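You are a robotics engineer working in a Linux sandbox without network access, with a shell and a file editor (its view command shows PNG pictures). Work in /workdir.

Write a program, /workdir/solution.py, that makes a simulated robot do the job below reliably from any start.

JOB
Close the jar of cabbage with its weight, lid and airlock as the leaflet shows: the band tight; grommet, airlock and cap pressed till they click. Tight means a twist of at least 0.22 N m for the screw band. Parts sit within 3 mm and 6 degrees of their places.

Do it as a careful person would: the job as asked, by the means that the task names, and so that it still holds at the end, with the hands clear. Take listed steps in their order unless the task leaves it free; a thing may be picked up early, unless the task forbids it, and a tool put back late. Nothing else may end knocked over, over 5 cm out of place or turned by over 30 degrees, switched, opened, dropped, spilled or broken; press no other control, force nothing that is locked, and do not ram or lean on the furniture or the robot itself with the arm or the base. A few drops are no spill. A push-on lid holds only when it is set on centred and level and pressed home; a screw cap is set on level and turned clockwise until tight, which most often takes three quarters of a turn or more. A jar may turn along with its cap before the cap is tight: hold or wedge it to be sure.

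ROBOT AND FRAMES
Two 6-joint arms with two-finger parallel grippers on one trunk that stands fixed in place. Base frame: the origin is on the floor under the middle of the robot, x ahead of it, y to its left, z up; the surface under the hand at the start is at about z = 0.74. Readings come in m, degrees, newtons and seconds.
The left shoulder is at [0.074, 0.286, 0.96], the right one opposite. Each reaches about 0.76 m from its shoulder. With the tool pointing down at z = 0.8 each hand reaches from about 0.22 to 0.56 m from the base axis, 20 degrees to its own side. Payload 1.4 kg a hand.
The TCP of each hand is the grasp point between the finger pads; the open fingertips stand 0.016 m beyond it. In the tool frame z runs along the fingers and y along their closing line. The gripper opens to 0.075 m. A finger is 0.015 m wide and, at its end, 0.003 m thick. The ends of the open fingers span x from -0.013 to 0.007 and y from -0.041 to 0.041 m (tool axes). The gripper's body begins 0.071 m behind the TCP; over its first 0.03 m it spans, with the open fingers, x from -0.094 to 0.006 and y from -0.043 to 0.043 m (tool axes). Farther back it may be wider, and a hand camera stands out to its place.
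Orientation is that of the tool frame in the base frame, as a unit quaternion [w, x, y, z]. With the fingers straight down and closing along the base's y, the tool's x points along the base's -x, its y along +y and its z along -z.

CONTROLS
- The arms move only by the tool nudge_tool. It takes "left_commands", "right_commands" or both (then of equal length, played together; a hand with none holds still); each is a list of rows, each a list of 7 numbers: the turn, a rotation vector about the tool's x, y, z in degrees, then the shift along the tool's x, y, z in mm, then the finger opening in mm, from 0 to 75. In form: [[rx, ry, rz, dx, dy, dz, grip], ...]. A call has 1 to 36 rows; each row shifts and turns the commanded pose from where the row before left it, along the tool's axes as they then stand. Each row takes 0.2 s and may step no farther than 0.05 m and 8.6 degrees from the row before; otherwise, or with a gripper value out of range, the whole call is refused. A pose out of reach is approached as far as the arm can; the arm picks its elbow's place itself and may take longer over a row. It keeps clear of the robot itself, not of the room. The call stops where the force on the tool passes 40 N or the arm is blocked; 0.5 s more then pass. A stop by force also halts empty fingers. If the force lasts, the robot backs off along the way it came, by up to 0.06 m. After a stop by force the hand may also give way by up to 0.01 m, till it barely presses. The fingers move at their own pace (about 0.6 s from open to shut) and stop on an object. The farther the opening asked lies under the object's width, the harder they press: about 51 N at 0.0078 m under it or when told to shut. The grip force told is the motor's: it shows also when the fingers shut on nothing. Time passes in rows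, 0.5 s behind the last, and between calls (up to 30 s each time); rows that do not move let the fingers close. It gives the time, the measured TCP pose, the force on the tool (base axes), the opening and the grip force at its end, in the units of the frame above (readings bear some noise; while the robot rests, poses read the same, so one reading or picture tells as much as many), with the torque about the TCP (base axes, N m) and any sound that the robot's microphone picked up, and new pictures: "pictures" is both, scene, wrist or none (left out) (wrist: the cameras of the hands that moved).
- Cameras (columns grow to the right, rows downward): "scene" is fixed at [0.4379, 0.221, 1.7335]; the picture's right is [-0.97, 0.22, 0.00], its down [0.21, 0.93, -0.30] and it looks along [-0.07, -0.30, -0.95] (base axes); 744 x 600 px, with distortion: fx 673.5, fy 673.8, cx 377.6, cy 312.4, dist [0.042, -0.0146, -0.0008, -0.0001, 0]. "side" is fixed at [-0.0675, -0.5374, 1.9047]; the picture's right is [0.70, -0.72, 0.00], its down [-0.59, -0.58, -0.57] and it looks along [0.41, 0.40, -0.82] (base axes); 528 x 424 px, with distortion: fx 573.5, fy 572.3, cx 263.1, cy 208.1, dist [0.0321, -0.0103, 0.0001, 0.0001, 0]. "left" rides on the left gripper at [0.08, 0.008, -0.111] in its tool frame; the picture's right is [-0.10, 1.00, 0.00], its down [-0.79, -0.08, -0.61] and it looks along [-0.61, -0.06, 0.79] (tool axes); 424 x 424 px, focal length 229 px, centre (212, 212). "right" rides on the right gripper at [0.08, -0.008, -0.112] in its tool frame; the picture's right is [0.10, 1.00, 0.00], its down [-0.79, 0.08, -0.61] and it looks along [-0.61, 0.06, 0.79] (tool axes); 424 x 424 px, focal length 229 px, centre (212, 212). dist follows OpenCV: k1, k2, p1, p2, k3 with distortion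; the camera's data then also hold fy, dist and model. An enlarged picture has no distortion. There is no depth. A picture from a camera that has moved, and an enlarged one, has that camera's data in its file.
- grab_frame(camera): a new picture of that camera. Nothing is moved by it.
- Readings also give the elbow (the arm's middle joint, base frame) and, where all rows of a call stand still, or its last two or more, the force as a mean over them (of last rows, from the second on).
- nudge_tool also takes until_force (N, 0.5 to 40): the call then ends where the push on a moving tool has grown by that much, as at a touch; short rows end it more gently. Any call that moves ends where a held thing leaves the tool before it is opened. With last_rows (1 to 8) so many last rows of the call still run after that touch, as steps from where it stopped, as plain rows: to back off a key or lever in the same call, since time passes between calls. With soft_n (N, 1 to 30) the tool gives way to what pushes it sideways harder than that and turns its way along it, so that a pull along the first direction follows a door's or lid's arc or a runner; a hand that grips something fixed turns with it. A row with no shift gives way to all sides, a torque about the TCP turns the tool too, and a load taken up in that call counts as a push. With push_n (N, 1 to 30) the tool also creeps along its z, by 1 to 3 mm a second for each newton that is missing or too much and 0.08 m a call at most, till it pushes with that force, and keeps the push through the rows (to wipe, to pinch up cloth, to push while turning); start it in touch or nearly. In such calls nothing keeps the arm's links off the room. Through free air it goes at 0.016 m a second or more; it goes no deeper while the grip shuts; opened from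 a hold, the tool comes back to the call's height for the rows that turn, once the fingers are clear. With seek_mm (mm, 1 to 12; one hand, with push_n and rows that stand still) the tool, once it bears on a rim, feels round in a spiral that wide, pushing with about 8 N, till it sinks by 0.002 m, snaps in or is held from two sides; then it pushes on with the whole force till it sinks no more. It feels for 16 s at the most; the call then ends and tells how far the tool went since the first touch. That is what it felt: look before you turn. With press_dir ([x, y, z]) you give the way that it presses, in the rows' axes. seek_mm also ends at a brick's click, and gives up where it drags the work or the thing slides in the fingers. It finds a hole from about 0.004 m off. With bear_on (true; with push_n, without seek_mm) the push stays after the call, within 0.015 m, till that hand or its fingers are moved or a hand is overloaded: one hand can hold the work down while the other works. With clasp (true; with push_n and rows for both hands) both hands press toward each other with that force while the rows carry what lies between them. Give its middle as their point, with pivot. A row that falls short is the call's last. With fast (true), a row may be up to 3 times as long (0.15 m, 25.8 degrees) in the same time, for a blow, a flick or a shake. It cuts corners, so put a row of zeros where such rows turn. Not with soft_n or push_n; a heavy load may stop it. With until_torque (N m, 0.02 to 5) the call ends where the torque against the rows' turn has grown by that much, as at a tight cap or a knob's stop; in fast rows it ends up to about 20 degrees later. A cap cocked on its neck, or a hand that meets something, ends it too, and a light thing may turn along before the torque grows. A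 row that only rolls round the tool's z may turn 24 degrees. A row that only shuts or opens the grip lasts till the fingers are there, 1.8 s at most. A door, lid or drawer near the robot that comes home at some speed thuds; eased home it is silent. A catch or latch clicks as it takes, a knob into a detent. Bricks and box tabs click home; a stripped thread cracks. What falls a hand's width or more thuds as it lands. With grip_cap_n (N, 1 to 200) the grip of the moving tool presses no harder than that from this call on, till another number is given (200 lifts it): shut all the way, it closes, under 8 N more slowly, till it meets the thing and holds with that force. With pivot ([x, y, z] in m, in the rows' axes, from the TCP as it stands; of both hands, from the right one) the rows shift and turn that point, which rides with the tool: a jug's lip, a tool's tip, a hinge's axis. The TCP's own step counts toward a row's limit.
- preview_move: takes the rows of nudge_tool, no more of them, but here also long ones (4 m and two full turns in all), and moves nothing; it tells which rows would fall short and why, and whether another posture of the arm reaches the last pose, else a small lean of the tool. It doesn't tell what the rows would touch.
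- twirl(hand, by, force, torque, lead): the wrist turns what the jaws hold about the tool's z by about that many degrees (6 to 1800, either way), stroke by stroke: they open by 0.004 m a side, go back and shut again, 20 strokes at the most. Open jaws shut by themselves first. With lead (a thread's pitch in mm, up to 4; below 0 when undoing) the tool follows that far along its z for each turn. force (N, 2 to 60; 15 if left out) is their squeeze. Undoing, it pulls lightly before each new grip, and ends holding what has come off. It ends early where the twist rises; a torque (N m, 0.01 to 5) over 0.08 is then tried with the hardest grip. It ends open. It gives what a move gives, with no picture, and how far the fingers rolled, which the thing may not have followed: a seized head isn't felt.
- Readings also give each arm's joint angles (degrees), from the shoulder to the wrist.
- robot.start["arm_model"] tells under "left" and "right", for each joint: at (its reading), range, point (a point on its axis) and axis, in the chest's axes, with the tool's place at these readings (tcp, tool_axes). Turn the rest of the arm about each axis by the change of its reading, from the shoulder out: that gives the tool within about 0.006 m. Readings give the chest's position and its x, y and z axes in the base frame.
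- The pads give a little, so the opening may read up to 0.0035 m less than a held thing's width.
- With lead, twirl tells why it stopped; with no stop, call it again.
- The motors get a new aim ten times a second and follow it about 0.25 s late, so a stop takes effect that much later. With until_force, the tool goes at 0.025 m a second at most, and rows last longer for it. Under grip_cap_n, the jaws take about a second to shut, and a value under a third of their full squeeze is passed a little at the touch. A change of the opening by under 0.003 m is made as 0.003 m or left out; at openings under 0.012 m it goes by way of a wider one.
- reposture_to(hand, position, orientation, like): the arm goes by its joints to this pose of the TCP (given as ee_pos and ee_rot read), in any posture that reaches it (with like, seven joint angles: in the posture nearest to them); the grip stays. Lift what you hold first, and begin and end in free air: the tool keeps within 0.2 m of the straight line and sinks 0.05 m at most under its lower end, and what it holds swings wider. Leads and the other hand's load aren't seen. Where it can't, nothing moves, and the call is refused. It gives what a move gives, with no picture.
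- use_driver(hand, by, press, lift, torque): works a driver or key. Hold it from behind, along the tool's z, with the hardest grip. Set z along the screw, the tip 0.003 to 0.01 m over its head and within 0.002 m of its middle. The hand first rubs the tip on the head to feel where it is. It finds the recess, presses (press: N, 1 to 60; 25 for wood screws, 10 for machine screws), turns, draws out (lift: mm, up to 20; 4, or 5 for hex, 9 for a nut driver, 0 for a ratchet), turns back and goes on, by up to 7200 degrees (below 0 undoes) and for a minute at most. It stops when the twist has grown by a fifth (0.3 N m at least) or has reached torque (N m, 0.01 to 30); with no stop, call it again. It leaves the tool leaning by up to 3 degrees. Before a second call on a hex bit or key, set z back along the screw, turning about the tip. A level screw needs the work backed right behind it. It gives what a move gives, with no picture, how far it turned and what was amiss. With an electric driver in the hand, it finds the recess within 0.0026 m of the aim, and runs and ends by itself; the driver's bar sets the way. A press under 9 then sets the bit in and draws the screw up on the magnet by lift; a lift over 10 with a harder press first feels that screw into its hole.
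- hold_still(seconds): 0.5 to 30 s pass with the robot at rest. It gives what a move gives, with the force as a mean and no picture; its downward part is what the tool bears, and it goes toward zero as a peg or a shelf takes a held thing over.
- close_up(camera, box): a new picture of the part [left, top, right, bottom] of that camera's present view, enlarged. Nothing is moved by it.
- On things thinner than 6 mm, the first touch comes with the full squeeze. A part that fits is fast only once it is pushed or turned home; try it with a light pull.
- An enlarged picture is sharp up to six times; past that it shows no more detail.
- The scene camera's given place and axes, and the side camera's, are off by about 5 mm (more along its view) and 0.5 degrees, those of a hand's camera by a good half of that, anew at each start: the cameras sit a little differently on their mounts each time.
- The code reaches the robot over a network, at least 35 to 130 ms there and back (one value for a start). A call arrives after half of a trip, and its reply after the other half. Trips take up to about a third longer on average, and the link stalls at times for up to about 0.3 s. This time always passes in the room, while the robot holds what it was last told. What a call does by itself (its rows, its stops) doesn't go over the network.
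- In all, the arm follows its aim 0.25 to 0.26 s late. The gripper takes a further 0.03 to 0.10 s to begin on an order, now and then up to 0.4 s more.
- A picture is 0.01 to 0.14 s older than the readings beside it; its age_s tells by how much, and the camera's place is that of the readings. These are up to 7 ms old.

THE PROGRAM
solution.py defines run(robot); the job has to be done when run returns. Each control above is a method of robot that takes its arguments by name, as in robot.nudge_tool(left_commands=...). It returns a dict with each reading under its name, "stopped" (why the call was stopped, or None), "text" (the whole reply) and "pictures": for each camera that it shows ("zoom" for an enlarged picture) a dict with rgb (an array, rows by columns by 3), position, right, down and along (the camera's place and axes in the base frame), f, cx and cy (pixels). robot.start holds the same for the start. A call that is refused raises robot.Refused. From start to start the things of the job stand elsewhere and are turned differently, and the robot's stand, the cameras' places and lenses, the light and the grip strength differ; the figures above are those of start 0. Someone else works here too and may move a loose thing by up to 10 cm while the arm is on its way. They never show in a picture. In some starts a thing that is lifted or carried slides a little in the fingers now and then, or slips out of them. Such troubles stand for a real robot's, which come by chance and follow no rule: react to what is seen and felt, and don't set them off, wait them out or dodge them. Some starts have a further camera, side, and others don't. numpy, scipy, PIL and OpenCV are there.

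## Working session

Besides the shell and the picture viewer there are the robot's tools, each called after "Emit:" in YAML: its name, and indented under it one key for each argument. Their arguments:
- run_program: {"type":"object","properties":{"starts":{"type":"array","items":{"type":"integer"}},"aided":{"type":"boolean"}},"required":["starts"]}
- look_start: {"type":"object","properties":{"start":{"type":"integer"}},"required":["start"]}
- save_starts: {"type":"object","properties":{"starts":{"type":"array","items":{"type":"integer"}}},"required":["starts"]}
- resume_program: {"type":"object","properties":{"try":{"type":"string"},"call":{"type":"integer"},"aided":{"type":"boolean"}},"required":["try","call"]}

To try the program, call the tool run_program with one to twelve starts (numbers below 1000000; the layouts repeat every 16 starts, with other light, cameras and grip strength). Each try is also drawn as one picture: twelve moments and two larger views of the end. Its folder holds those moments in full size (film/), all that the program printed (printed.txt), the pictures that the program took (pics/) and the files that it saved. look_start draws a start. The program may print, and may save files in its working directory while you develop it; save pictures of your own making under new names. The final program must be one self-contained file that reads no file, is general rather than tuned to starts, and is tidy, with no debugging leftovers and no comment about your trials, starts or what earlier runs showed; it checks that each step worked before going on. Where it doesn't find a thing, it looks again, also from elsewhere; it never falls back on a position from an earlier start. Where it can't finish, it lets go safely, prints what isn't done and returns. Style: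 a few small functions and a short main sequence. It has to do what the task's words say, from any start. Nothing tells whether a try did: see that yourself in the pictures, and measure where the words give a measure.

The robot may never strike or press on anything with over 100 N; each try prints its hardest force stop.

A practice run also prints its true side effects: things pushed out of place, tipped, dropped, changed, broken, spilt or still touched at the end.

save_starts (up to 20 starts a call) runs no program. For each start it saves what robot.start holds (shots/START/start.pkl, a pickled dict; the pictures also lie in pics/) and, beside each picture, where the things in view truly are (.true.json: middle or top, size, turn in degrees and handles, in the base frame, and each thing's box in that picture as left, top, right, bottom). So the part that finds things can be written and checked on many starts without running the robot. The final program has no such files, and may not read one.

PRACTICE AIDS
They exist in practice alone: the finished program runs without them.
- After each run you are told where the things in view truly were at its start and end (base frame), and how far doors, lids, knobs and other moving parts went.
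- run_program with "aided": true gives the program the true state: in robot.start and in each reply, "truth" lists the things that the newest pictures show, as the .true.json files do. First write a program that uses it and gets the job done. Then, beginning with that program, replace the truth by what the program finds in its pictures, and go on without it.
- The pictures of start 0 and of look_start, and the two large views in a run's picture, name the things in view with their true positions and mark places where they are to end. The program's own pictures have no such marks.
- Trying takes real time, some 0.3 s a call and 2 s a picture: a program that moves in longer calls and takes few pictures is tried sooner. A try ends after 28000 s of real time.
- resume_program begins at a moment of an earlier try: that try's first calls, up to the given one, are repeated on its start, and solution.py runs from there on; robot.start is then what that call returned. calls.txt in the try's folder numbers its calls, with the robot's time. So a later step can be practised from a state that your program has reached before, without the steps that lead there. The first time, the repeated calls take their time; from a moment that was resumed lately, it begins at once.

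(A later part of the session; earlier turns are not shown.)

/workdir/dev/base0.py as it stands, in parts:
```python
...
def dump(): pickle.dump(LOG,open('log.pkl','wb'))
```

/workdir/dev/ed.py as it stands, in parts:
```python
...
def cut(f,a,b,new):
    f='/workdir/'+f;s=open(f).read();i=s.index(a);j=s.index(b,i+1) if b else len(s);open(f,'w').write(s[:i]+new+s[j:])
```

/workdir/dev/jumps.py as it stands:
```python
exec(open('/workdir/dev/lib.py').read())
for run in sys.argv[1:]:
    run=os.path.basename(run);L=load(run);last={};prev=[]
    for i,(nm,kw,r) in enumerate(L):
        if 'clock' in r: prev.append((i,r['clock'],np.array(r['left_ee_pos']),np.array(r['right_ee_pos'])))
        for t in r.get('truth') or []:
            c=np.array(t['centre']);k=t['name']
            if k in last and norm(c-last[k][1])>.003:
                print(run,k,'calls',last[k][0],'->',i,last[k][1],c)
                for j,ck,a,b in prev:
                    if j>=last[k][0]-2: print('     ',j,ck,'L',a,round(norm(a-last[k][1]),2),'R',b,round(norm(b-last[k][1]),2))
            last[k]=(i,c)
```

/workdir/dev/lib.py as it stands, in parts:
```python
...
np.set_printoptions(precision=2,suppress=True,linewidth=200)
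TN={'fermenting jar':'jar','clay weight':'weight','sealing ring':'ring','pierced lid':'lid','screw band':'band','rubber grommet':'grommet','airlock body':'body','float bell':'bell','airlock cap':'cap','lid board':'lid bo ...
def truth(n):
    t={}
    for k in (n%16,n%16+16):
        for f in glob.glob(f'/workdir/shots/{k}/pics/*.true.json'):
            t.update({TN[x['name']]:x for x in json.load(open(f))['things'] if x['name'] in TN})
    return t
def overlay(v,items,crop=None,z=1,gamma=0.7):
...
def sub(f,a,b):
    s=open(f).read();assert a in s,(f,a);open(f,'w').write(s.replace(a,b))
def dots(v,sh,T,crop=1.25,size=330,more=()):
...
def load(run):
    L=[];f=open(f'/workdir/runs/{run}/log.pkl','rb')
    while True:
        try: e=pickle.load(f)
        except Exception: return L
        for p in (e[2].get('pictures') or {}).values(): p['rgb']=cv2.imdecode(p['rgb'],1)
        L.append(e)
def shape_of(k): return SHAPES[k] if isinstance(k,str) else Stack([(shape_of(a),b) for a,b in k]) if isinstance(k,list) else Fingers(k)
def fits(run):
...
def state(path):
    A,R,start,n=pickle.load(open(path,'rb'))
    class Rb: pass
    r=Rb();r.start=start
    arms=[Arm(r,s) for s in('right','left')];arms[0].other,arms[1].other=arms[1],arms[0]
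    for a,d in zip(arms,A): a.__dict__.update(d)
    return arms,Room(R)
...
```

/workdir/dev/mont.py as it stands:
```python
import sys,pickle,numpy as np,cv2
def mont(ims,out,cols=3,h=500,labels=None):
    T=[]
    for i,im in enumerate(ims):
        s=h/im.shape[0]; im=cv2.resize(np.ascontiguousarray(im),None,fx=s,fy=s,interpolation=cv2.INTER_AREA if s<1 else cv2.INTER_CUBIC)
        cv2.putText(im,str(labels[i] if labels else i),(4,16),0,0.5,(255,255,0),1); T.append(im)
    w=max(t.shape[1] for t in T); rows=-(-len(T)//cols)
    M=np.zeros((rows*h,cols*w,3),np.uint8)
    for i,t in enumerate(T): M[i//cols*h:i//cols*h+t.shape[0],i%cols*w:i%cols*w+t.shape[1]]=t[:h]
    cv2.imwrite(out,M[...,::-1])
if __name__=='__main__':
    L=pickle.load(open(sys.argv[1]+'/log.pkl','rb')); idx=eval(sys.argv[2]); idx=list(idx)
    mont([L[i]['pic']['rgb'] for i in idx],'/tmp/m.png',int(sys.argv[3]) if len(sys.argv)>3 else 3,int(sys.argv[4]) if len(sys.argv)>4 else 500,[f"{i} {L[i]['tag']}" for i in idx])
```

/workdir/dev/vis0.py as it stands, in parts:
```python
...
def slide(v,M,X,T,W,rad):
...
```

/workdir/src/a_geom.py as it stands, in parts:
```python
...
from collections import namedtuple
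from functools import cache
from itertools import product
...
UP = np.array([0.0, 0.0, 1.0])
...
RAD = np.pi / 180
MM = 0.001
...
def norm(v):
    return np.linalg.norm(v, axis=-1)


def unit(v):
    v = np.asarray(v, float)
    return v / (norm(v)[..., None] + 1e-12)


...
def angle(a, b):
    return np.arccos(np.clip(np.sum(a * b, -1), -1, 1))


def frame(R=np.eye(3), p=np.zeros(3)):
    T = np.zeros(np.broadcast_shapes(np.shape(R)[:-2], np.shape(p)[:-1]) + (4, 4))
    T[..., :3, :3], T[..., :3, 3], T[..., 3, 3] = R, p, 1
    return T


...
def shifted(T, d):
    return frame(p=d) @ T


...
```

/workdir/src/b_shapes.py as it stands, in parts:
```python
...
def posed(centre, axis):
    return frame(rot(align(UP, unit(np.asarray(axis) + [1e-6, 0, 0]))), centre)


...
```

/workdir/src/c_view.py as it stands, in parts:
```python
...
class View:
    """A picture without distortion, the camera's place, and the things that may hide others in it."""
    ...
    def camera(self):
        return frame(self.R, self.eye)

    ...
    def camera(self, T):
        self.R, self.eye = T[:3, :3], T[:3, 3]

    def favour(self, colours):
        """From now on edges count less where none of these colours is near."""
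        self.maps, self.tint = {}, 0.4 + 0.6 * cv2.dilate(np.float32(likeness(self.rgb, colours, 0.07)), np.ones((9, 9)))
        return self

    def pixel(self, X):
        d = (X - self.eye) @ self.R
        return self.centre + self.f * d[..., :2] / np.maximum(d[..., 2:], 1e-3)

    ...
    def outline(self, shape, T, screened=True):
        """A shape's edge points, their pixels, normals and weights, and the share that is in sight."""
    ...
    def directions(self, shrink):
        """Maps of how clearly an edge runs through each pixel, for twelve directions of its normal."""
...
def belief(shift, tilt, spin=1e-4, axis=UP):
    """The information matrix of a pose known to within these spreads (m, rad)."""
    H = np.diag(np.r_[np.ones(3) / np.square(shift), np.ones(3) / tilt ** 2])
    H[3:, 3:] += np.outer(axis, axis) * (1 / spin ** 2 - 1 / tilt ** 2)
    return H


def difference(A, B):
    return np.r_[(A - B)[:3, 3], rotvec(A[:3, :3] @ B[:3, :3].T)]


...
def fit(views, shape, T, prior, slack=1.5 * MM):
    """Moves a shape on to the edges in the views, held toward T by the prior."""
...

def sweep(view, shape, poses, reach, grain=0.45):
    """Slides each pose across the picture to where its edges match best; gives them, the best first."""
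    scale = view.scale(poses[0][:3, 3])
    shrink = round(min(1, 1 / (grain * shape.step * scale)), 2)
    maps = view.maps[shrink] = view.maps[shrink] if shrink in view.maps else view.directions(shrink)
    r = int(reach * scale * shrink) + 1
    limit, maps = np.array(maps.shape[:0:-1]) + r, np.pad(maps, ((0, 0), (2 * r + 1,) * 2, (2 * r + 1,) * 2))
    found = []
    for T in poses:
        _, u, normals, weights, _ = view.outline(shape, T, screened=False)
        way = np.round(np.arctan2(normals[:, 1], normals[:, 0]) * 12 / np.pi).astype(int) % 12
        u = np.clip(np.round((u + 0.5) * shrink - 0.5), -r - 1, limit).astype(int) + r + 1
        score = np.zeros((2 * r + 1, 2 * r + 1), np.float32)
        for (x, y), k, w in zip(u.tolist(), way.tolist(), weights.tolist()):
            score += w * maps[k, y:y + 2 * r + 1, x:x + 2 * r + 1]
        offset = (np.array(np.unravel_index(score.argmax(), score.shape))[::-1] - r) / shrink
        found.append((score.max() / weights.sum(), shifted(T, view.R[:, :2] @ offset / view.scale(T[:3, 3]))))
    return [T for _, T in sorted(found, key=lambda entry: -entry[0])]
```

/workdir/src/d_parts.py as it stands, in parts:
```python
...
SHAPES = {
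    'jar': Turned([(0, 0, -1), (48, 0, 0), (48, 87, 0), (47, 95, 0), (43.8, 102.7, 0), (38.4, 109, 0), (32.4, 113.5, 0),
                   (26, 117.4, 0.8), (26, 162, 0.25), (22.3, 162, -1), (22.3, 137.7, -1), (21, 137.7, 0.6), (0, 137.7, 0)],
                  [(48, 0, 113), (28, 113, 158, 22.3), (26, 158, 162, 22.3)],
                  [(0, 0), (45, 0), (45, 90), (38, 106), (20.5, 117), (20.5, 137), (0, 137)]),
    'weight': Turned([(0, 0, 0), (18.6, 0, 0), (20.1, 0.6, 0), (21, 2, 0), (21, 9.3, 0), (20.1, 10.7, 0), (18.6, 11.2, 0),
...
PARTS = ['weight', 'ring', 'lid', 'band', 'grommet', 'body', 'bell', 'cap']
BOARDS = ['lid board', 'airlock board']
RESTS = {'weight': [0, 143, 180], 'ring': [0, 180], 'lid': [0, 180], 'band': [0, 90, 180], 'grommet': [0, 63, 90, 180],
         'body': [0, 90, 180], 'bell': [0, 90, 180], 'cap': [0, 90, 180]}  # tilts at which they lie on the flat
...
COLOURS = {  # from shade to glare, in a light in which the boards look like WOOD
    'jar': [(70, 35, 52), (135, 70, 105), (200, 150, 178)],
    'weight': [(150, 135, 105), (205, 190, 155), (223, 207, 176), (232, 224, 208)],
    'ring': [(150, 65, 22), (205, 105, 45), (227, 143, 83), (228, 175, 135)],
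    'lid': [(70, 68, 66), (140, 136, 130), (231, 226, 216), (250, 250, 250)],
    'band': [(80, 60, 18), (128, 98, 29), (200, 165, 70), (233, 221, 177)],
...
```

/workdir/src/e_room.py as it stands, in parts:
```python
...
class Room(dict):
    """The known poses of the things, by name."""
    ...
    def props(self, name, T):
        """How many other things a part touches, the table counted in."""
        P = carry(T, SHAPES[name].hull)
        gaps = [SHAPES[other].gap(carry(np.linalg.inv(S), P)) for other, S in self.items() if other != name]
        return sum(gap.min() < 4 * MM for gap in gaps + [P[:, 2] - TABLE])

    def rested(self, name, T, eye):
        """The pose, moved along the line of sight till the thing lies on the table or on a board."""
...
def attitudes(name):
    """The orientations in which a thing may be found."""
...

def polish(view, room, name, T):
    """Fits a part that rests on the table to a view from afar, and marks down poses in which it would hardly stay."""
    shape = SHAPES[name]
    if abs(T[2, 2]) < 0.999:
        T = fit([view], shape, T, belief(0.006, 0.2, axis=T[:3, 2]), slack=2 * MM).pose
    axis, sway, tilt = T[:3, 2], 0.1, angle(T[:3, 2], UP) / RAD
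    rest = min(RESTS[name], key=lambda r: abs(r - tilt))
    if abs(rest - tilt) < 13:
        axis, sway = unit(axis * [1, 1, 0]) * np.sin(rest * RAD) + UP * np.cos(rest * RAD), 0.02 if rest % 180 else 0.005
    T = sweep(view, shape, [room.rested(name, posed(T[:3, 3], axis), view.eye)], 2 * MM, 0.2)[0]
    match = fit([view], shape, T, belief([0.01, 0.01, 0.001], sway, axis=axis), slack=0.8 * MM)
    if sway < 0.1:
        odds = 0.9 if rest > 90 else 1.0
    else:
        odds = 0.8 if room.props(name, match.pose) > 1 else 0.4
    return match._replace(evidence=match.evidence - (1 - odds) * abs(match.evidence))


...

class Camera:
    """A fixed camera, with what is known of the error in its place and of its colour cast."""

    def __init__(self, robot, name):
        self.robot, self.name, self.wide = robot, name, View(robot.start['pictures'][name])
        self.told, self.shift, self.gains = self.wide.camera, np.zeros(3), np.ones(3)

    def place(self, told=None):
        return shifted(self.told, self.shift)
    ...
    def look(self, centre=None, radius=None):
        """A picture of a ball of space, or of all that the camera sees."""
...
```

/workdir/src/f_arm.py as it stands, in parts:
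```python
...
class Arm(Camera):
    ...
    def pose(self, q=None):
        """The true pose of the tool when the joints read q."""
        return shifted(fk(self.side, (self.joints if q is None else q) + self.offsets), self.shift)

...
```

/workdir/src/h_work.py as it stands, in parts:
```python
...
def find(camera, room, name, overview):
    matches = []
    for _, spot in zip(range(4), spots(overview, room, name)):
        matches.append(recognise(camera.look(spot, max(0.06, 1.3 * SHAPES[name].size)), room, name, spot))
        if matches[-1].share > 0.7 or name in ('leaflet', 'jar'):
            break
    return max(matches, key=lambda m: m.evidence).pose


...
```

```bash
cd /workdir
python3 - <<'E'
exec(open('/workdir/dev/ed.py').read())
cut('src/c_view.py','def sweep(',None,'''def slide(view, shape, poses, reach, grain=0.45):
    """Slides each pose across the picture to where its edges match best; gives the scores and the poses there."""
    scale = view.scale(poses[0][:3, 3])
    shrink = round(min(1, 1 / (grain * shape.step * scale)), 2)
    maps = view.maps[shrink] = view.maps[shrink] if shrink in view.maps else view.directions(shrink)
    r = int(reach * scale * shrink) + 1
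    limit, maps = np.array(maps.shape[:0:-1]) + r, np.pad(maps, ((0, 0), (2 * r + 1,) * 2, (2 * r + 1,) * 2))
    scores, found = [], []
    for T in poses:
        _, u, normals, weights, _ = view.outline(shape, T, screened=False)
        way = np.round(np.arctan2(normals[:, 1], normals[:, 0]) * 12 / np.pi).astype(int) % 12
        u = np.clip(np.round((u + 0.5) * shrink - 0.5), -r - 1, limit).astype(int) + r + 1
        score = np.zeros((2 * r + 1, 2 * r + 1), np.float32)
        for (x, y), k, w in zip(u.tolist(), way.tolist(), weights.tolist()):
            score += w * maps[k, y:y + 2 * r + 1, x:x + 2 * r + 1]
        offset = (np.array(np.unravel_index(score.argmax(), score.shape))[::-1] - r) / shrink
        scores.append(score.max() / weights.sum())
        found.append(shifted(T, view.R[:, :2] @ offset / view.scale(T[:3, 3])))
    return np.array(scores), np.array(found)


def sweep(view, shape, poses, reach, grain=0.45):
    """The poses, slid on to the picture's edges, the best first."""
    scores, found = slide(view, shape, poses, reach, grain)
    return found[np.argsort(-scores)]


''')
sub('src/c_view.py','''    def pixel(self, X):''','''    def showing(self, seen, T):
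        """A copy whose camera is moved so that what it shows at the pose seen lies at T."""
        view = copy(self)
        view.eye = self.eye + (T - seen)[:3, 3]
        view.screens = [(screen, shifted(S, (T - seen)[:3, 3])) for screen, S in self.screens]
        return view

    def pixel(self, X):''')
sub('src/a_geom.py','from functools','from copy import copy\nfrom functools')
cut('src/e_room.py','def polish(','class Camera','''def polish(views, room, name, poses):
    """Fits a resting part to views that show it at these poses, and marks down poses in which it would hardly stay."""
    shape, T = SHAPES[name], poses[0]
    poses = [room.rested(name, S, view.eye) for view, S in zip(views, poses)]
    views, T = [view.showing(S, poses[0]) for view, S in zip(views, poses)], poses[0]
    if abs(T[2, 2]) < 0.999:
        T = fit(views, shape, T, belief(0.006, 0.2, axis=T[:3, 2]), slack=2 * MM).pose
    axis, sway, tilt = T[:3, 2], 0.1, angle(T[:3, 2], UP) / RAD
    rest = min(RESTS[name], key=lambda r: abs(r - tilt))
    if abs(rest - tilt) < 13:
        axis, sway = unit(axis * [1, 1, 0]) * np.sin(rest * RAD) + UP * np.cos(rest * RAD), 0.02 if rest % 180 else 0.005
    T = room.rested(name, posed(T[:3, 3], axis), views[0].eye)
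    prior = belief([0.01, 0.01, 0.001], sway, axis=axis)
    matches = [fit([view], shape, sweep(view, shape, [T], 2.5 * MM, 0.2)[0], prior, slack=0.8 * MM) for view in views]
    match = matches[0]
    if len(views) > 1:
        match = fit([view.showing(m.pose, match.pose) for view, m in zip(views, matches)], shape, match.pose, prior, slack=0.8 * MM)
    if sway < 0.1:
        odds = 0.9 if rest > 90 else 1.0
    else:
        odds = 0.8 if room.props(name, match.pose) > 1 else 0.4
    return match._replace(evidence=match.evidence - (1 - odds) * abs(match.evidence))


def recognise(views, room, name, spot):
    """The poses of a thing near a spot that suit the views, the best first."""
    shape = SHAPES[name]
    for view in views:
        if name == 'leaflet':
            view.rgb = cv2.morphologyEx(view.rgb, cv2.MORPH_CLOSE, np.ones((9, 9)))
        if name not in ('body', 'jar'):
            view.favour(COLOURS[name])
    scores, found = zip(*[slide(view, shape, frame(attitudes(name), spot), min(0.9 * shape.size, 0.15)) for view in views])
    options = np.swapaxes(found, 0, 1)[np.argsort(-np.sum(scores, 0))]
    tried = [poses for poses in options if abs(poses[0, 2, 2]) > 0.999 and name in PARTS]
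    for poses in options[:80]:
        if len(tried) < (14 if name in PARTS else 4) and all(norm(difference(poses[0], S[0]) * np.repeat([250, 3], 3)) > 1 for S in tried):
            tried.append(poses)
    if name in PARTS:
        matches = [polish(views, room, name, poses) for poses in tried]
    else:
        prior = belief([0.02, 0.02, 0.015 if name in BOARDS else 1e-3], 1e-4, 1e-4 if name == 'jar' else 0.1)
        matches = [fit(views, shape, room.rested(name, poses[0], views[0].eye), prior, slack=shape.step) for poses in tried]
    return sorted(matches, key=lambda match: -match.evidence)


''')
sub('src/h_work.py','recognise(camera.look(spot, max(0.06, 1.3 * SHAPES[name].size)), room, name, spot)','recognise([camera.look(spot, max(0.06, 1.3 * SHAPES[name].size))], room, name, spot)[0]')
E
cat >> dev/lib.py <<'E'
def dataset(n):
    run=os.path.basename(glob.glob(f'/workdir/runs/0[23][90]_start{n}')[0]);L=load(run)
    room,surveyed,tr,d,data=pickle.load(open(f'/workdir/runs/{run}/views.pkl','rb'));out={}
    for k,V in data.items():
        out[k]=[]
        for i,C,g,S in V:
            v=View(L[i][2]['pictures']['zoom'],g);v.camera=C;v.screens=[(shape_of(a),b) for a,b in S];v.n=i;out[k].append(v)
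    return Room(room),out,{TN[t['name']]:t for t in L[0][2]['truth']},L
E
cat > dev/r1.py <<'E'
exec(open('/workdir/dev/lib.py').read());cv2.setNumThreads(1)
res={}
for n in map(int,sys.argv[1:]):
    room,data,tr,L=dataset(n);tr=truth(n)
    for k in PARTS:
        line=f'{n} {k:8s} t{tr[k]["tilt"]:<3}'
        for m in (2,3):
            t0=time.time();M=recognise(data[k][:m],room,k,room[k][:3,3]);b=M[0];riv=next((x for x in M if angle(x.pose[:3,2],b.pose[:3,2])>25*RAD),None)
            ti=angle(b.pose[:3,2],UP)/RAD;res[n,k,m]=M
            line+=f' | {ti:4.0f} {"BAD" if abs(ti-tr[k]["tilt"])>6 else "   "} sh {b.share:.2f} ev {b.evidence:5.1f} riv {riv.evidence:5.1f} t{angle(riv.pose[:3,2],UP)/RAD:<4.0f} {time.time()-t0:.1f}s'
        print(line,flush=True)
pickle.dump({k:[tuple(m) for m in M] for k,M in res.items()},open(f'/tmp/res{sys.argv[1]}.pkl','wb'))
E
export OMP_NUM_THREADS=1 OPENBLAS_NUM_THREADS=1; (python3 dev/r1.py 48 49 50 51 52 53 54 55 > /tmp/r1.txt 2>&1 &  python3 dev/r1.py 56 57 59 60 61 62 63 > /tmp/r2.txt 2>&1; wait); cat /tmp/r1.txt /tmp/r2.txt | sort -k2,2 -s
```

```text
48 band     t27  |   27     sh 0.84 ev   5.1 riv   0.7 t155  4.6s |   27     sh 0.41 ev   1.5 riv   0.4 t155  7.2s
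49 band     t0   |    0     sh 0.77 ev   5.0 riv   1.3 t180  5.1s |    0     sh 0.78 ev   7.7 riv   2.0 t180  8.0s
50 band     t0   |    0     sh 0.61 ev   3.3 riv   0.7 t180  4.9s |    0     sh 0.48 ev   3.0 riv   0.4 t180  7.3s
51 band     t26  |   26     sh 0.70 ev   3.8 riv   0.8 t155  5.2s |   26     sh 0.74 ev   6.3 riv   0.3 t156  7.6s
52 band     t0   |    1     sh 0.81 ev   5.4 riv   0.7 t180  4.9s |    0     sh 0.82 ev   8.2 riv   0.8 t180  7.4s
53 band     t0   |    0     sh 0.75 ev   4.7 riv   1.2 t180  5.0s |    0     sh 0.79 ev   7.9 riv   1.7 t180  7.7s
54 band     t28  |   28     sh 0.82 ev   4.7 riv   1.4 t152  5.0s |   28     sh 0.83 ev   7.3 riv   1.7 t152  7.8s
55 band     t21  |   21     sh 0.80 ev   4.8 riv   0.7 t158  4.9s |   21     sh 0.82 ev   7.1 riv   0.5 t158  7.2s
56 band     t27  |   27     sh 0.83 ev   5.1 riv   0.5 t152  4.5s |   27     sh 0.84 ev   7.7 riv   0.8 t153  7.0s
57 band     t23  |   23     sh 0.83 ev   5.1 riv   1.0 t157  4.9s |   23     sh 0.77 ev   6.7 riv   1.1 t158  7.8s
59 band     t27  |   28     sh 0.51 ev   2.0 riv   0.2 t152  4.8s |   27     sh 0.51 ev   2.8 riv  -0.7 t154  7.1s
60 band     t30  |   30     sh 0.52 ev   1.0 riv   0.1 t151  5.2s |   30     sh 0.76 ev   3.2 riv   0.3 t149  7.6s
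61 band     t0   |    0     sh 0.79 ev   5.4 riv   1.7 t180  4.7s |    0     sh 0.81 ev   8.1 riv   2.5 t180  7.0s
62 band     t24  |   24     sh 0.74 ev   4.1 riv   0.9 t153  4.8s |   25     sh 0.57 ev   3.8 riv   0.5 t153  7.3s
63 band     t22  |   24     sh 0.82 ev   4.5 riv   0.2 t149  4.8s |   23     sh 0.77 ev   6.1 riv   0.6 t156  7.3s
48 bell     t0   |  179 BAD sh 0.39 ev   0.6 riv   0.5 t0    1.8s |    0     sh 0.51 ev   1.3 riv   0.2 t180  2.6s
49 bell     t0   |    1     sh 0.68 ev   1.8 riv   1.3 t179  2.0s |    0     sh 0.71 ev   2.9 riv   2.4 t180  3.0s
50 bell     t89  |   91     sh 0.52 ev   1.2 riv   1.1 t90   2.0s |   89     sh 0.59 ev   2.0 riv   1.8 t91   3.0s
51 bell     t0   |    1     sh 0.78 ev   2.1 riv   1.6 t180  1.8s |    1     sh 0.62 ev   2.1 riv   1.5 t180  2.7s
52 bell     t0   |    0     sh 0.65 ev   1.5 riv   1.3 t180  1.7s |    0     sh 0.69 ev   2.6 riv   2.3 t180  2.5s
53 bell     t0   |   29 BAD sh 0.43 ev   0.3 riv   0.3 t0    1.9s |    0     sh 0.37 ev   0.4 riv  -0.2 t180  2.9s
54 bell     t89  |   92     sh 0.66 ev   1.5 riv   1.5 t88   1.8s |   89     sh 0.71 ev   2.7 riv   2.4 t91   2.7s
55 bell     t89  |   91     sh 0.67 ev   2.0 riv   1.9 t89   2.0s |   89     sh 0.68 ev   3.7 riv   2.1 t91   2.9s
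56 bell     t0   |    0     sh 0.70 ev   1.9 riv   1.8 t180  1.8s |    0     sh 0.74 ev   3.2 riv   2.8 t180  2.8s
57 bell     t0   |    0     sh 0.73 ev   2.0 riv   1.6 t180  1.9s |    0     sh 0.76 ev   3.3 riv   3.1 t180  2.8s
59 bell     t0   |    0     sh 0.71 ev   1.8 riv   1.6 t180  1.8s |    0     sh 0.74 ev   3.1 riv   2.9 t180  2.9s
60 bell     t0   |    0     sh 0.62 ev   1.6 riv   1.5 t180  2.0s |    0     sh 0.67 ev   2.7 riv   2.6 t180  3.0s
61 bell     t0   |    0     sh 0.66 ev   1.7 riv   1.5 t179  1.9s |    0     sh 0.69 ev   2.8 riv   2.4 t179  2.9s
62 bell     t89  |   89     sh 0.79 ev   2.3 riv   2.1 t91   1.7s |   89     sh 0.80 ev   3.5 riv   2.9 t91   2.4s
63 bell     t0   |    0     sh 0.69 ev   1.8 riv   1.6 t180  2.0s |    0     sh 0.68 ev   2.6 riv   2.5 t180  3.2s
48 body     t90  |   90     sh 0.48 ev   1.4 riv   0.7 t89   5.5s |   90     sh 0.63 ev   3.7 riv   1.4 t90   8.2s
49 body     t90  |   90     sh 0.59 ev   2.3 riv   0.5 t90   6.0s |   89     sh 0.56 ev   3.1 riv   1.1 t90   8.8s
50 body     t90  |   90     sh 0.69 ev   3.1 riv   0.9 t89   5.8s |   90     sh 0.63 ev   4.0 riv   0.6 t89   8.7s
51 body     t90  |   90     sh 0.57 ev   2.2 riv   0.6 t90   5.4s |   90     sh 0.60 ev   3.5 riv   0.3 t90   8.2s
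52 body     t90  |   90     sh 0.40 ev   0.9 riv   0.1 t60   5.5s |   89     sh 0.31 ev   0.3 riv  -1.0 t105  7.7s
53 body     t90  |   90     sh 0.66 ev   2.7 riv  -0.1 t61   6.8s |   90     sh 0.65 ev   3.9 riv   1.1 t90   9.9s
54 body     t90  |   90     sh 0.60 ev   2.3 riv   0.7 t90   5.8s |   91     sh 0.54 ev   2.8 riv   1.0 t90   9.0s
55 body     t90  |   91     sh 0.59 ev   2.3 riv   0.1 t57   4.8s |   90     sh 0.50 ev   2.4 riv  -0.1 t89   7.6s
56 body     t90  |   90     sh 0.48 ev   1.5 riv   0.1 t56   5.7s |   90     sh 0.56 ev   2.9 riv  -0.9 t88   8.3s
57 body     t90  |   90     sh 0.63 ev   2.5 riv   0.8 t90   5.7s |   90     sh 0.64 ev   4.0 riv   1.4 t90   8.3s
59 body     t0   |    1     sh 0.70 ev   2.6 riv   0.7 t180  6.1s |    1     sh 0.67 ev   3.7 riv   0.9 t179  9.4s
60 body     t90  |   90     sh 0.62 ev   2.7 riv   0.3 t89   5.8s |   90     sh 0.51 ev   2.6 riv   0.3 t89   8.6s
61 body     t90  |   90     sh 0.61 ev   2.5 riv   0.6 t90   5.6s |   90     sh 0.62 ev   3.8 riv   0.2 t92   8.2s
62 body     t0   |    0     sh 0.73 ev   3.0 riv   1.3 t180  6.1s |    0     sh 0.72 ev   4.5 riv   1.7 t180  8.9s
63 body     t0   |    0     sh 0.76 ev   3.2 riv   1.3 t180  5.8s |    0     sh 0.74 ev   4.7 riv   1.9 t180  8.7s
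48 cap      t47  |   46     sh 0.80 ev   2.4 riv   1.6 t135  2.3s |   46     sh 0.79 ev   3.7 riv   1.3 t135  3.3s
49 cap      t0   |    0     sh 0.75 ev   2.9 riv   1.0 t180  2.6s |    0     sh 0.78 ev   4.4 riv   2.2 t180  4.4s
50 cap      t40  |   40     sh 0.85 ev   2.8 riv   1.6 t142  2.4s |   39     sh 0.82 ev   4.0 riv   1.8 t140  3.6s
51 cap      t47  |   48     sh 0.73 ev   2.2 riv   1.4 t134  2.5s |   48     sh 0.72 ev   1.6 riv   1.3 t134  3.6s
52 cap      t180 |  180     sh 0.81 ev   4.6 riv   2.5 t0    2.5s |  180     sh 0.80 ev   6.7 riv   3.7 t0    3.7s
53 cap      t49  |   49     sh 0.82 ev   2.5 riv   1.8 t130  2.3s |   49     sh 0.78 ev   3.4 riv   2.3 t131  3.5s
54 cap      t43  |   43     sh 0.81 ev   2.5 riv   1.9 t137  2.7s |   44     sh 0.72 ev   2.8 riv   2.0 t137  4.0s
55 cap      t0   |    0     sh 0.76 ev   2.9 riv   1.4 t180  2.5s |    0     sh 0.78 ev   4.4 riv   2.1 t180  3.9s
56 cap      t0   |    0     sh 0.76 ev   2.9 riv   1.2 t180  2.7s |    0     sh 0.78 ev   4.4 riv   2.2 t180  4.0s
57 cap      t0   |    0     sh 0.80 ev   3.1 riv   1.3 t180  2.9s |    0     sh 0.79 ev   4.6 riv   2.3 t180  4.2s
59 cap      t0   |    0     sh 0.82 ev   3.1 riv   1.9 t180  2.7s |    0     sh 0.83 ev   4.7 riv   2.8 t180  4.4s
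60 cap      t0   |    0     sh 0.80 ev   3.1 riv   1.4 t180  2.8s |    0     sh 0.81 ev   4.7 riv   2.5 t180  4.2s
61 cap      t0   |    0     sh 0.72 ev   2.2 riv   1.4 t180  2.6s |    0     sh 0.78 ev   4.4 riv   2.6 t180  3.9s
62 cap      t0   |    0     sh 0.80 ev   3.1 riv   2.1 t180  2.4s |    0     sh 0.81 ev   4.7 riv   3.3 t180  3.8s
63 cap      t0   |    0     sh 0.85 ev   3.4 riv   1.6 t180  2.9s |    0     sh 0.85 ev   5.1 riv   2.5 t180  4.4s
48 grommet  t0   |    0     sh 0.50 ev   1.7 riv   0.7 t180  2.4s |    0     sh 0.62 ev   3.9 riv   0.5 t180  3.5s
49 grommet  t90  |   90     sh 0.82 ev   4.1 riv   1.3 t91   2.7s |   90     sh 0.79 ev   5.8 riv   2.0 t90   4.0s
50 grommet  t0   |    0     sh 0.85 ev   4.5 riv   0.9 t180  2.5s |    0     sh 0.86 ev   6.8 riv   1.7 t180  3.8s
51 grommet  t0   |    0     sh 0.81 ev   4.2 riv   0.6 t180  2.5s |    0     sh 0.61 ev   3.8 riv   0.2 t180  3.8s
52 grommet  t0   |    0     sh 0.90 ev   4.3 riv   2.0 t180  2.3s |    0     sh 0.92 ev   6.4 riv   2.8 t180  3.4s
53 grommet  t0   |    0     sh 0.84 ev   3.9 riv   1.7 t180  2.6s |    0     sh 0.85 ev   5.9 riv   2.4 t180  4.2s
54 grommet  t63  |   63     sh 0.81 ev   4.0 riv  -0.0 t36   2.5s |   63     sh 0.81 ev   6.2 riv  -0.2 t125  3.7s
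55 grommet  t180 |  180     sh 0.82 ev   4.5 riv   0.6 t0    2.5s |  180     sh 0.84 ev   6.8 riv   0.7 t0    3.7s
56 grommet  t0   |    0     sh 0.89 ev   4.2 riv   1.9 t180  2.7s |    0     sh 0.91 ev   6.4 riv   2.9 t180  4.0s
57 grommet  t0   |    0     sh 0.83 ev   4.2 riv   1.2 t180  2.8s |    0     sh 0.63 ev   4.0 riv   1.1 t180  4.0s
59 grommet  t0   |    0     sh 0.88 ev   3.8 riv   1.7 t180  2.4s |    0     sh 0.89 ev   5.8 riv   2.6 t180  4.0s
60 grommet  t0   |    0     sh 0.84 ev   4.4 riv   1.6 t180  2.4s |    0     sh 0.79 ev   6.1 riv   1.3 t180  3.8s
61 grommet  t0   |    0     sh 0.88 ev   4.1 riv   1.7 t180  2.5s |    0     sh 0.89 ev   6.2 riv   2.6 t180  3.9s
62 grommet  t180 |  180     sh 0.93 ev   5.1 riv   1.1 t0    2.7s |  180     sh 0.91 ev   7.5 riv   1.2 t0    3.9s
63 grommet  t0   |    0     sh 0.89 ev   4.2 riv   1.8 t180  2.9s |    0     sh 0.89 ev   6.3 riv   2.8 t180  4.2s
48 lid      t46  |   45     sh 0.73 ev   3.2 riv   0.6 t134  3.2s |   46     sh 0.74 ev   5.2 riv   0.7 t135  4.7s
49 lid      t23  |   22     sh 0.75 ev   3.6 riv   1.9 t158  3.5s |   22     sh 0.77 ev   4.4 riv   2.3 t157  4.8s
50 lid      t0   |    0     sh 0.53 ev   2.2 riv   1.4 t180  3.6s |    0     sh 0.42 ev   1.9 riv   1.3 t180  5.4s
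51 lid      t0   |    0     sh 0.59 ev   2.8 riv   1.7 t180  4.2s |    0     sh 0.64 ev   4.6 riv   2.3 t180  6.2s
52 lid      t0   |    0     sh 0.67 ev   3.4 riv   1.5 t180  3.8s |    0     sh 0.73 ev   5.8 riv   2.4 t180  5.6s
53 lid      t0   |    0     sh 0.80 ev   4.6 riv   1.0 t180  3.6s |    0     sh 0.84 ev   7.2 riv   1.7 t180  5.3s
54 lid      t23  |   24     sh 0.77 ev   3.5 riv   1.7 t156  3.5s |   23     sh 0.79 ev   5.2 riv   2.3 t157  5.3s
55 lid      t23  |   24     sh 0.80 ev   3.9 riv   2.0 t156  3.4s |   24     sh 0.64 ev   4.0 riv   1.8 t156  4.8s
56 lid      t0   |    0     sh 0.80 ev   4.5 riv   1.9 t180  3.2s |    0     sh 0.79 ev   6.5 riv   2.6 t180  4.6s
57 lid      t0   |    0     sh 0.85 ev   4.9 riv   2.2 t180  3.4s |    0     sh 0.86 ev   7.4 riv   2.3 t180  5.1s
59 lid      t0   |    0     sh 0.41 ev   1.4 riv   0.2 t144  3.6s |    0     sh 0.33 ev   0.8 riv  -0.3 t146  5.2s
60 lid      t0   |    0     sh 0.75 ev   4.2 riv   1.6 t180  3.7s |    0     sh 0.79 ev   6.6 riv   2.5 t180  5.5s
61 lid      t0   |    0     sh 0.78 ev   4.4 riv   1.2 t180  3.3s |    0     sh 0.82 ev   6.9 riv   1.9 t180  5.0s
62 lid      t0   |    0     sh 0.81 ev   4.6 riv   2.1 t180  3.5s |    0     sh 0.84 ev   7.1 riv   3.0 t180  5.0s
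63 lid      t0   |    0     sh 0.52 ev   2.2 riv   1.3 t180  3.3s |    0     sh 0.65 ev   4.7 riv   2.2 t180  5.1s
48 ring     t0   |    0     sh 0.81 ev   5.4 riv   2.4 t180  3.7s |    0     sh 0.83 ev   8.2 riv   2.7 t180  5.4s
49 ring     t0   |    0     sh 0.80 ev   5.3 riv   1.6 t180  3.8s |    0     sh 0.80 ev   7.9 riv   2.0 t180  5.8s
50 ring     t0   |    0     sh 0.82 ev   5.6 riv   1.7 t180  3.8s |    0     sh 0.82 ev   8.1 riv   2.2 t180  5.4s
51 ring     t0   |    0     sh 0.82 ev   5.5 riv   2.6 t179  4.2s |    0     sh 0.83 ev   8.3 riv   3.1 t179  5.8s
52 ring     t0   |    0     sh 0.80 ev   5.3 riv   1.8 t180  3.9s |    0     sh 0.81 ev   8.1 riv   2.2 t180  5.5s
53 ring     t48  |   48     sh 0.77 ev   3.9 riv   0.4 t132  3.5s |   48     sh 0.75 ev   5.7 riv   1.2 t133  5.2s
54 ring     t0   |    1     sh 0.82 ev   5.4 riv   1.7 t180  3.8s |    0     sh 0.79 ev   7.6 riv   2.2 t180  5.4s
55 ring     t0   |    0     sh 0.67 ev   3.9 riv   1.7 t180  3.8s |    0     sh 0.72 ev   6.5 riv   2.1 t180  5.7s
56 ring     t0   |    0     sh 0.80 ev   5.2 riv   2.0 t179  3.6s |    0     sh 0.81 ev   7.9 riv   2.3 t180  5.6s
57 ring     t0   |    0     sh 0.82 ev   5.2 riv   1.5 t180  4.0s |    0     sh 0.83 ev   7.9 riv   1.7 t180  5.8s
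59 ring     t0   |    0     sh 0.46 ev   1.9 riv   1.2 t179  3.9s |    0     sh 0.35 ev   1.0 riv   0.3 t179  5.6s
60 ring     t0   |    0     sh 0.56 ev   2.8 riv   1.1 t179  4.1s |    0     sh 0.62 ev   5.1 riv   1.4 t179  5.9s
61 ring     t0   |    0     sh 0.61 ev   3.4 riv   1.7 t179  3.6s |    0     sh 0.68 ev   6.0 riv   2.0 t179  5.3s
62 ring     t0   |    0     sh 0.51 ev   2.3 riv   1.4 t180  3.7s |    0     sh 0.43 ev   2.2 riv   1.5 t180  5.5s
63 ring     t0   |    1     sh 0.76 ev   4.9 riv   2.0 t179  3.4s |    0     sh 0.77 ev   7.3 riv   2.3 t179  5.0s
48 weight   t0   |    0     sh 0.68 ev   2.2 riv   0.8 t180  1.8s |    0     sh 0.71 ev   3.4 riv   0.9 t180  2.9s
49 weight   t0   |    0     sh 0.34 ev   0.3 riv   0.1 t144  1.9s |    0     sh 0.26 ev  -0.2 riv  -0.2 t30   3.0s
50 weight   t0   |    0     sh 0.53 ev   1.4 riv   0.5 t180  2.2s |    0     sh 0.43 ev   1.3 riv   1.1 t180  3.2s
51 weight   t0   |    0     sh 0.56 ev   1.5 riv   0.8 t180  2.3s |    0     sh 0.50 ev   1.7 riv   1.7 t180  3.5s
52 weight   t0   |    0     sh 0.69 ev   2.2 riv   0.7 t180  2.0s |    0     sh 0.74 ev   3.7 riv   0.9 t180  3.1s
53 weight   t0   |    0     sh 0.64 ev   1.9 riv   0.7 t180  2.0s |    0     sh 0.71 ev   3.4 riv   1.0 t180  2.9s
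54 weight   t0   |    0     sh 0.74 ev   2.5 riv   0.9 t180  1.8s |    0     sh 0.76 ev   3.9 riv   1.0 t180  2.8s
55 weight   t0   |    0     sh 0.68 ev   2.1 riv   0.7 t180  1.9s |    0     sh 0.72 ev   3.4 riv   0.8 t180  2.9s
56 weight   t52  |   52     sh 0.50 ev   0.9 riv   0.2 t127  1.9s |   52     sh 0.42 ev   0.8 riv   0.0 t104  2.9s
57 weight   t0   |    0     sh 0.71 ev   2.3 riv   0.8 t180  1.8s |    0     sh 0.74 ev   3.6 riv   0.9 t180  2.8s
59 weight   t0   |    0     sh 0.42 ev   0.8 riv   0.7 t142  2.3s |    0     sh 0.35 ev   0.5 riv   0.3 t180  3.4s
60 weight   t0   |    0     sh 0.65 ev   2.0 riv   0.4 t180  2.3s |    0     sh 0.59 ev   2.4 riv   0.6 t180  3.4s
61 weight   t0   |    0     sh 0.75 ev   2.5 riv   0.7 t180  1.9s |    0     sh 0.77 ev   3.8 riv   0.9 t180  2.8s
62 weight   t48  |   49     sh 0.69 ev   1.6 riv   0.2 t130  1.9s |   49     sh 0.55 ev   1.5 riv   0.2 t130  3.0s
63 weight   t52  |  142 BAD sh 0.36 ev   0.3 riv   0.2 t116  1.9s |   53     sh 0.45 ev   0.9 riv   0.2 t142  2.9s
```

```bash
cd /workdir; cat > dev/r2.py <<'E'
exec(open('/workdir/dev/lib.py').read())
ims=[];lab=[]
for a in sys.argv[1:]:
    n,k=a.split(':');room,data,tr,L=dataset(int(n));sh=SHAPES[k]
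    b=recognise(data[k],room,k,room[k][:3,3])[0]
    for v in data[k]:
        T=sweep(v,sh,[b.pose],.025,.25)[0];m=fit([v],sh,T,belief(.01,.01,axis=T[:3,2]))
        ims.append(dots(v,sh,m.pose,1.6,260));d=(m.pose-b.pose)[:3,3]@v.R/MM;lab.append(f'{a} {m.share:.2f} {d.round()}')
mont(ims,'/tmp/m.png',6,260,lab)
E
python3 dev/r2.py 59:lid 59:ring 50:band 62:ring 48:band 57:grommet 53:bell 56:weight 63:weight 48:grommet
```

```text
(no output)
```

View /tmp/m.png

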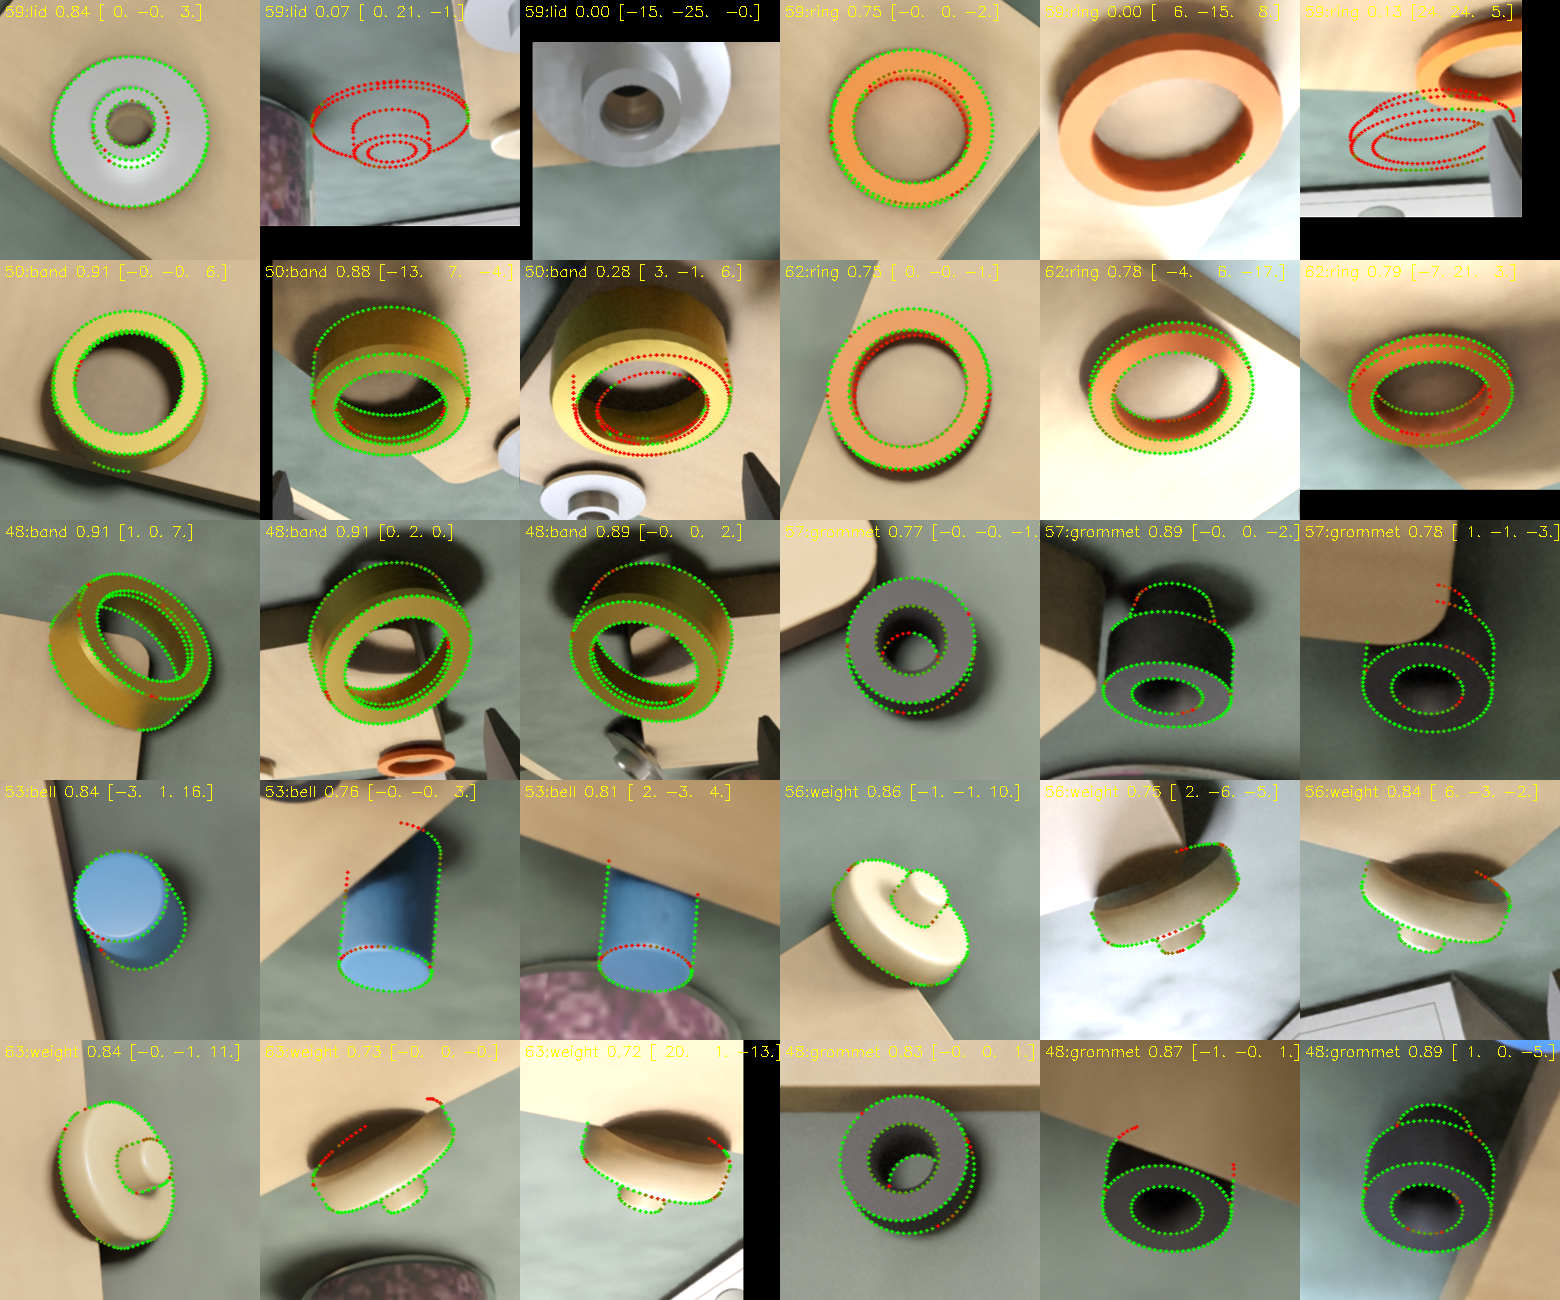

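```bash
cd /workdir; cat > /tmp/a.py <<'E'
exec(open('/workdir/dev/lib.py').read())
for run in ['030_start59','029_start50','030_start62','029_start48']:
    arms,room=state(f'/workdir/runs/{run}/state_end.pkl')
    for a in arms:
        print(run,a.side,'off',a.offsets/RAD,'shift',a.shift/MM,'mount',(a.mount-a.told_mount)[:3,3]/MM)
        if a.side=='left':
          for q,seen,T in a.sightings:
            print('    ',(q/RAD).round(),'LB' if norm(T-room['lid board']).sum()<1e-6 else 'AB',(difference(a.pose(q)@seen,T)/np.repeat([MM,RAD],3)).round(1))
E
python3 /tmp/a.py
```

```text
030_start59 right off [ 0.52 -0.42 -1.19  0.43 -1.54  3.27] shift [11.54 -1.01 -4.48] mount [ 0.36  2.04 -2.38]
030_start59 left off [ 1.22  1.06 -3.9   4.66 -1.12 -0.84] shift [17.84 31.46 -8.09] mount [-4.89  0.72  4.31]
     [  1.   1. 104.  62.  -0.   1.] LB [-2.6 28.5  1.7  0.9  0.9 -0.3]
     [-20.   6. 120.  37.  25. -54.] LB [ 5.1 28.7  1.1  0.6  0.7 -0.5]
     [-49.  26.  87.  44.   5.  -7.] AB [ 4.7 26.   1.7 -0.1  0.2 -0.1]
     [  3.  14. 109.  44.  -4.  25.] LB [ 3.8 31.   1.7 -0.2  1.1 -0.2]
     [  4.  50.  68.  73. -35. 110.] AB [  0.9 -13.2  -5.2  -1.9   1.3   2.6]
     [ -8.  -3. 150.  -3. -13.  19.] AB [ -2.5 -35.3  19.8  -3.3  -1.1  -2.2]
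     [ 10.  49.  72.  65. -37. 106.] AB [  4.7 -25.9  -8.   -2.4   0.6   1.1]
     [ 31.  12. 131.  21. -36.  67.] AB [-8.4  2.  15.6 -3.4 -0.4  0.5]
     [ 11.   5. 135.  13.   3.  -6.] LB [-0.1 -0.6 -5.2  0.1 -0.1  0.3]
029_start50 right off [-0.69  0.1   0.15 -4.9   0.24  2.25] shift [-20.88  -4.18   3.15] mount [ 3.82 -0.16 -2.61]
029_start50 left off [ 0.54  0.37  1.37 -0.18  0.74  3.41] shift [ 5.52 -1.16  8.81] mount [ 4.36  1.18 -2.85]
     [-24.   3. 103.  61.   1.  -4.] LB [ 1.5  5.3  1.  -0.5 -0.1 -0.2]
     [-24.   3. 103.  61.   1.  -4.] AB [ 0.8  1.7  0.5 -0.5 -0.1 -0.2]
     [-37.   5. 124.  29.  18. -46.] LB [-1.1  7.4  1.2  0.1  0.3 -0.1]
     [-57.  47.  46.  62.  -2.  -0.] AB [ 5.3  0.8  5.3 -1.   0.1 -0.3]
     [-20.  19. 104.  44.  -8.  27.] LB [ 2.1  7.7  0.8 -1.2 -0.9  0. ]
     [-15.  56.  57.  67. -39.  93.] AB [ -1.1 -31.4   0.2  -2.5  -0.5   1.6]
     [-28.  33. 105.   5. -15.  15.] AB [-0.8 -8.5 -0.7 -0.9  1.1 -0.2]
     [-21.  43.  84.  61. -37.  99.] AB [  5.7  -7.7 -14.3   0.5   0.3   1.9]
     [-32.  18. 131.  -6. -12.  10.] AB [  4.7 -36.7  -4.3  -2.    0.7  -1.4]
     [ -8.  49.  69.  72. -24. 112.] LB [-0.7  7.9  1.4 -1.1  0.1  0.4]
     [ -5.  24. 120.   8. -27.  36.] LB [-0.1 10.2  3.  -0.1 -1.1  0.3]
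     [ -5.  24. 120.   8. -27.  36.] AB [-0.7 -1.4 -1.   0.   1.  -0.1]
030_start62 right off [-0.03  0.78  0.1  -2.    0.32 -0.52] shift [-3.13 -1.74  5.19] mount [0.47 4.1  1.84]
030_start62 left off [-1.67 -0.92 -0.19  3.75  2.25  1.42] shift [17.96 15.69  3.91] mount [ 0.3  -1.28 -2.86]
     [-18.   1. 105.  60.  -0.   2.] LB [ 2.9 16.2  8.9  0.6 -0.8 -0.8]
     [-18.   1. 105.  60.  -0.   2.] AB [-1.7 18.1  4.5  1.1 -0.5 -0.3]
     [-35.   5. 123.  31.  21. -54.] LB [ 5.5 13.5 11.7  0.4 -0.9 -0.4]
     [-53.  48.  51.  54.   0.  -5.] AB [-3.  11.6 15.9 -0.3 -0.9 -0.4]
     [-16.  15. 109.  41.  -6.  21.] LB [ 4.6 15.2 11.5  0.6  0.2 -0.3]
     [-16.  15. 109.  41.  -6.  21.] AB [ 5.4 -3.6 -3.8 -0.4  0.1 -0.8]
     [-15.  62.  43.  69. -27.  81.] AB [-1.8 -3.6  1.2 -0.2 -3.5  0.1]
     [ -7.  46.  75.  63. -26. 112.] LB [ 0.6 -0.7 -2.7 -1.9 -1.6  1. ]
     [ -4. -13. 163.  -7. -22.  27.] LB [ 7.  15.1  6.2  0.6 -0.1  0.3]
     [ 11.  20. 123.  49. -36. 112.] LB [-0.4 -0.5 -0.3 -0.6  0.1  0.1]
029_start48 right off [-0.74  0.16  0.4  -2.26  0.61 -7.48] shift [-21.03  10.86   4.16] mount [ 2.18  0.03 -6.07]
029_start48 left off [ 0.19  0.14 -0.55  1.86  2.38 -0.85] shift [-10.45  -1.    -2.37] mount [ 0.43  2.98 -0.06]
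     [-26.   3. 103.  61.   1.  -6.] LB [ 0.9 -0.9  1.4  1.2 -0.6 -0.2]
     [-26.   3. 103.  61.   1.  -6.] AB [-2.1  3.2  1.   1.4 -1.1 -1.2]
     [-40.   8. 118.  33.  19. -45.] LB [ 2.1 -1.4  1.2  0.4 -0.1 -0.2]
     [-57.  58.  31.  66.  -3.   4.] AB [ 6.3 -5.6  4.1 -0.9 -0.7  0.1]
     [-21.  19. 102.  45.  -8.  30.] LB [ 2.9  0.5 -0.4 -0.1 -0.3  0. ]
     [-14.  43.  80.  51. -40.  86.] AB [ 5.3  0.2  2.1 -0.2  0.3  0.1]
     [-31.   1. 150.  -8. -15.  16.] LB [ 4.6 -4.4  1.5 -0.4 -0.7 -0.5]
     [-54.  25. 112.  44.  35. -94.] LB [ 0.1 -3.6  0.9  0.5  0.2 -0.1]
     [ -0.  53.  64.  68. -39. 103.] LB [ 0.4  2.6 -0.3 -0.1 -0.9  0.2]
     [ -0.  53.  64.  68. -39. 103.] AB [ 1.1 -3.7 -0.3  0.1  0.9  0.3]
     [-11.  -5. 155.  -9.  -8.   9.] LB [ 3.3 -0.6 -0.9  0.5 -0.7  0.6]
     [  7.  26. 113.  52. -38. 112.] LB [-1.   0.2 -0.2 -0.1  0.1 -0.3]
```

```bash
cd /workdir; cat > /tmp/a.py <<'E'
exec(open('/workdir/dev/lib.py').read())
ims=[];lab=[]
for run,lo in [('030_start59',70),('029_start50',60)]:
    for who,name,V,T,m in fits(run):
        if who=='find_itself' and V[0].n>lo and len(ims)<(8 if '59' in run else 16):
            v=V[0];im=overlay(v,[(shape_of(name),m.pose)],gamma=.9);ims.append(im);lab.append(f'{run[-2:]} {v.n} {name[:3]} {m.share:.2f}')
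mont(ims,'/tmp/m.png',4,400,lab)
E
python3 /tmp/a.py
```

```text
(no output)
```

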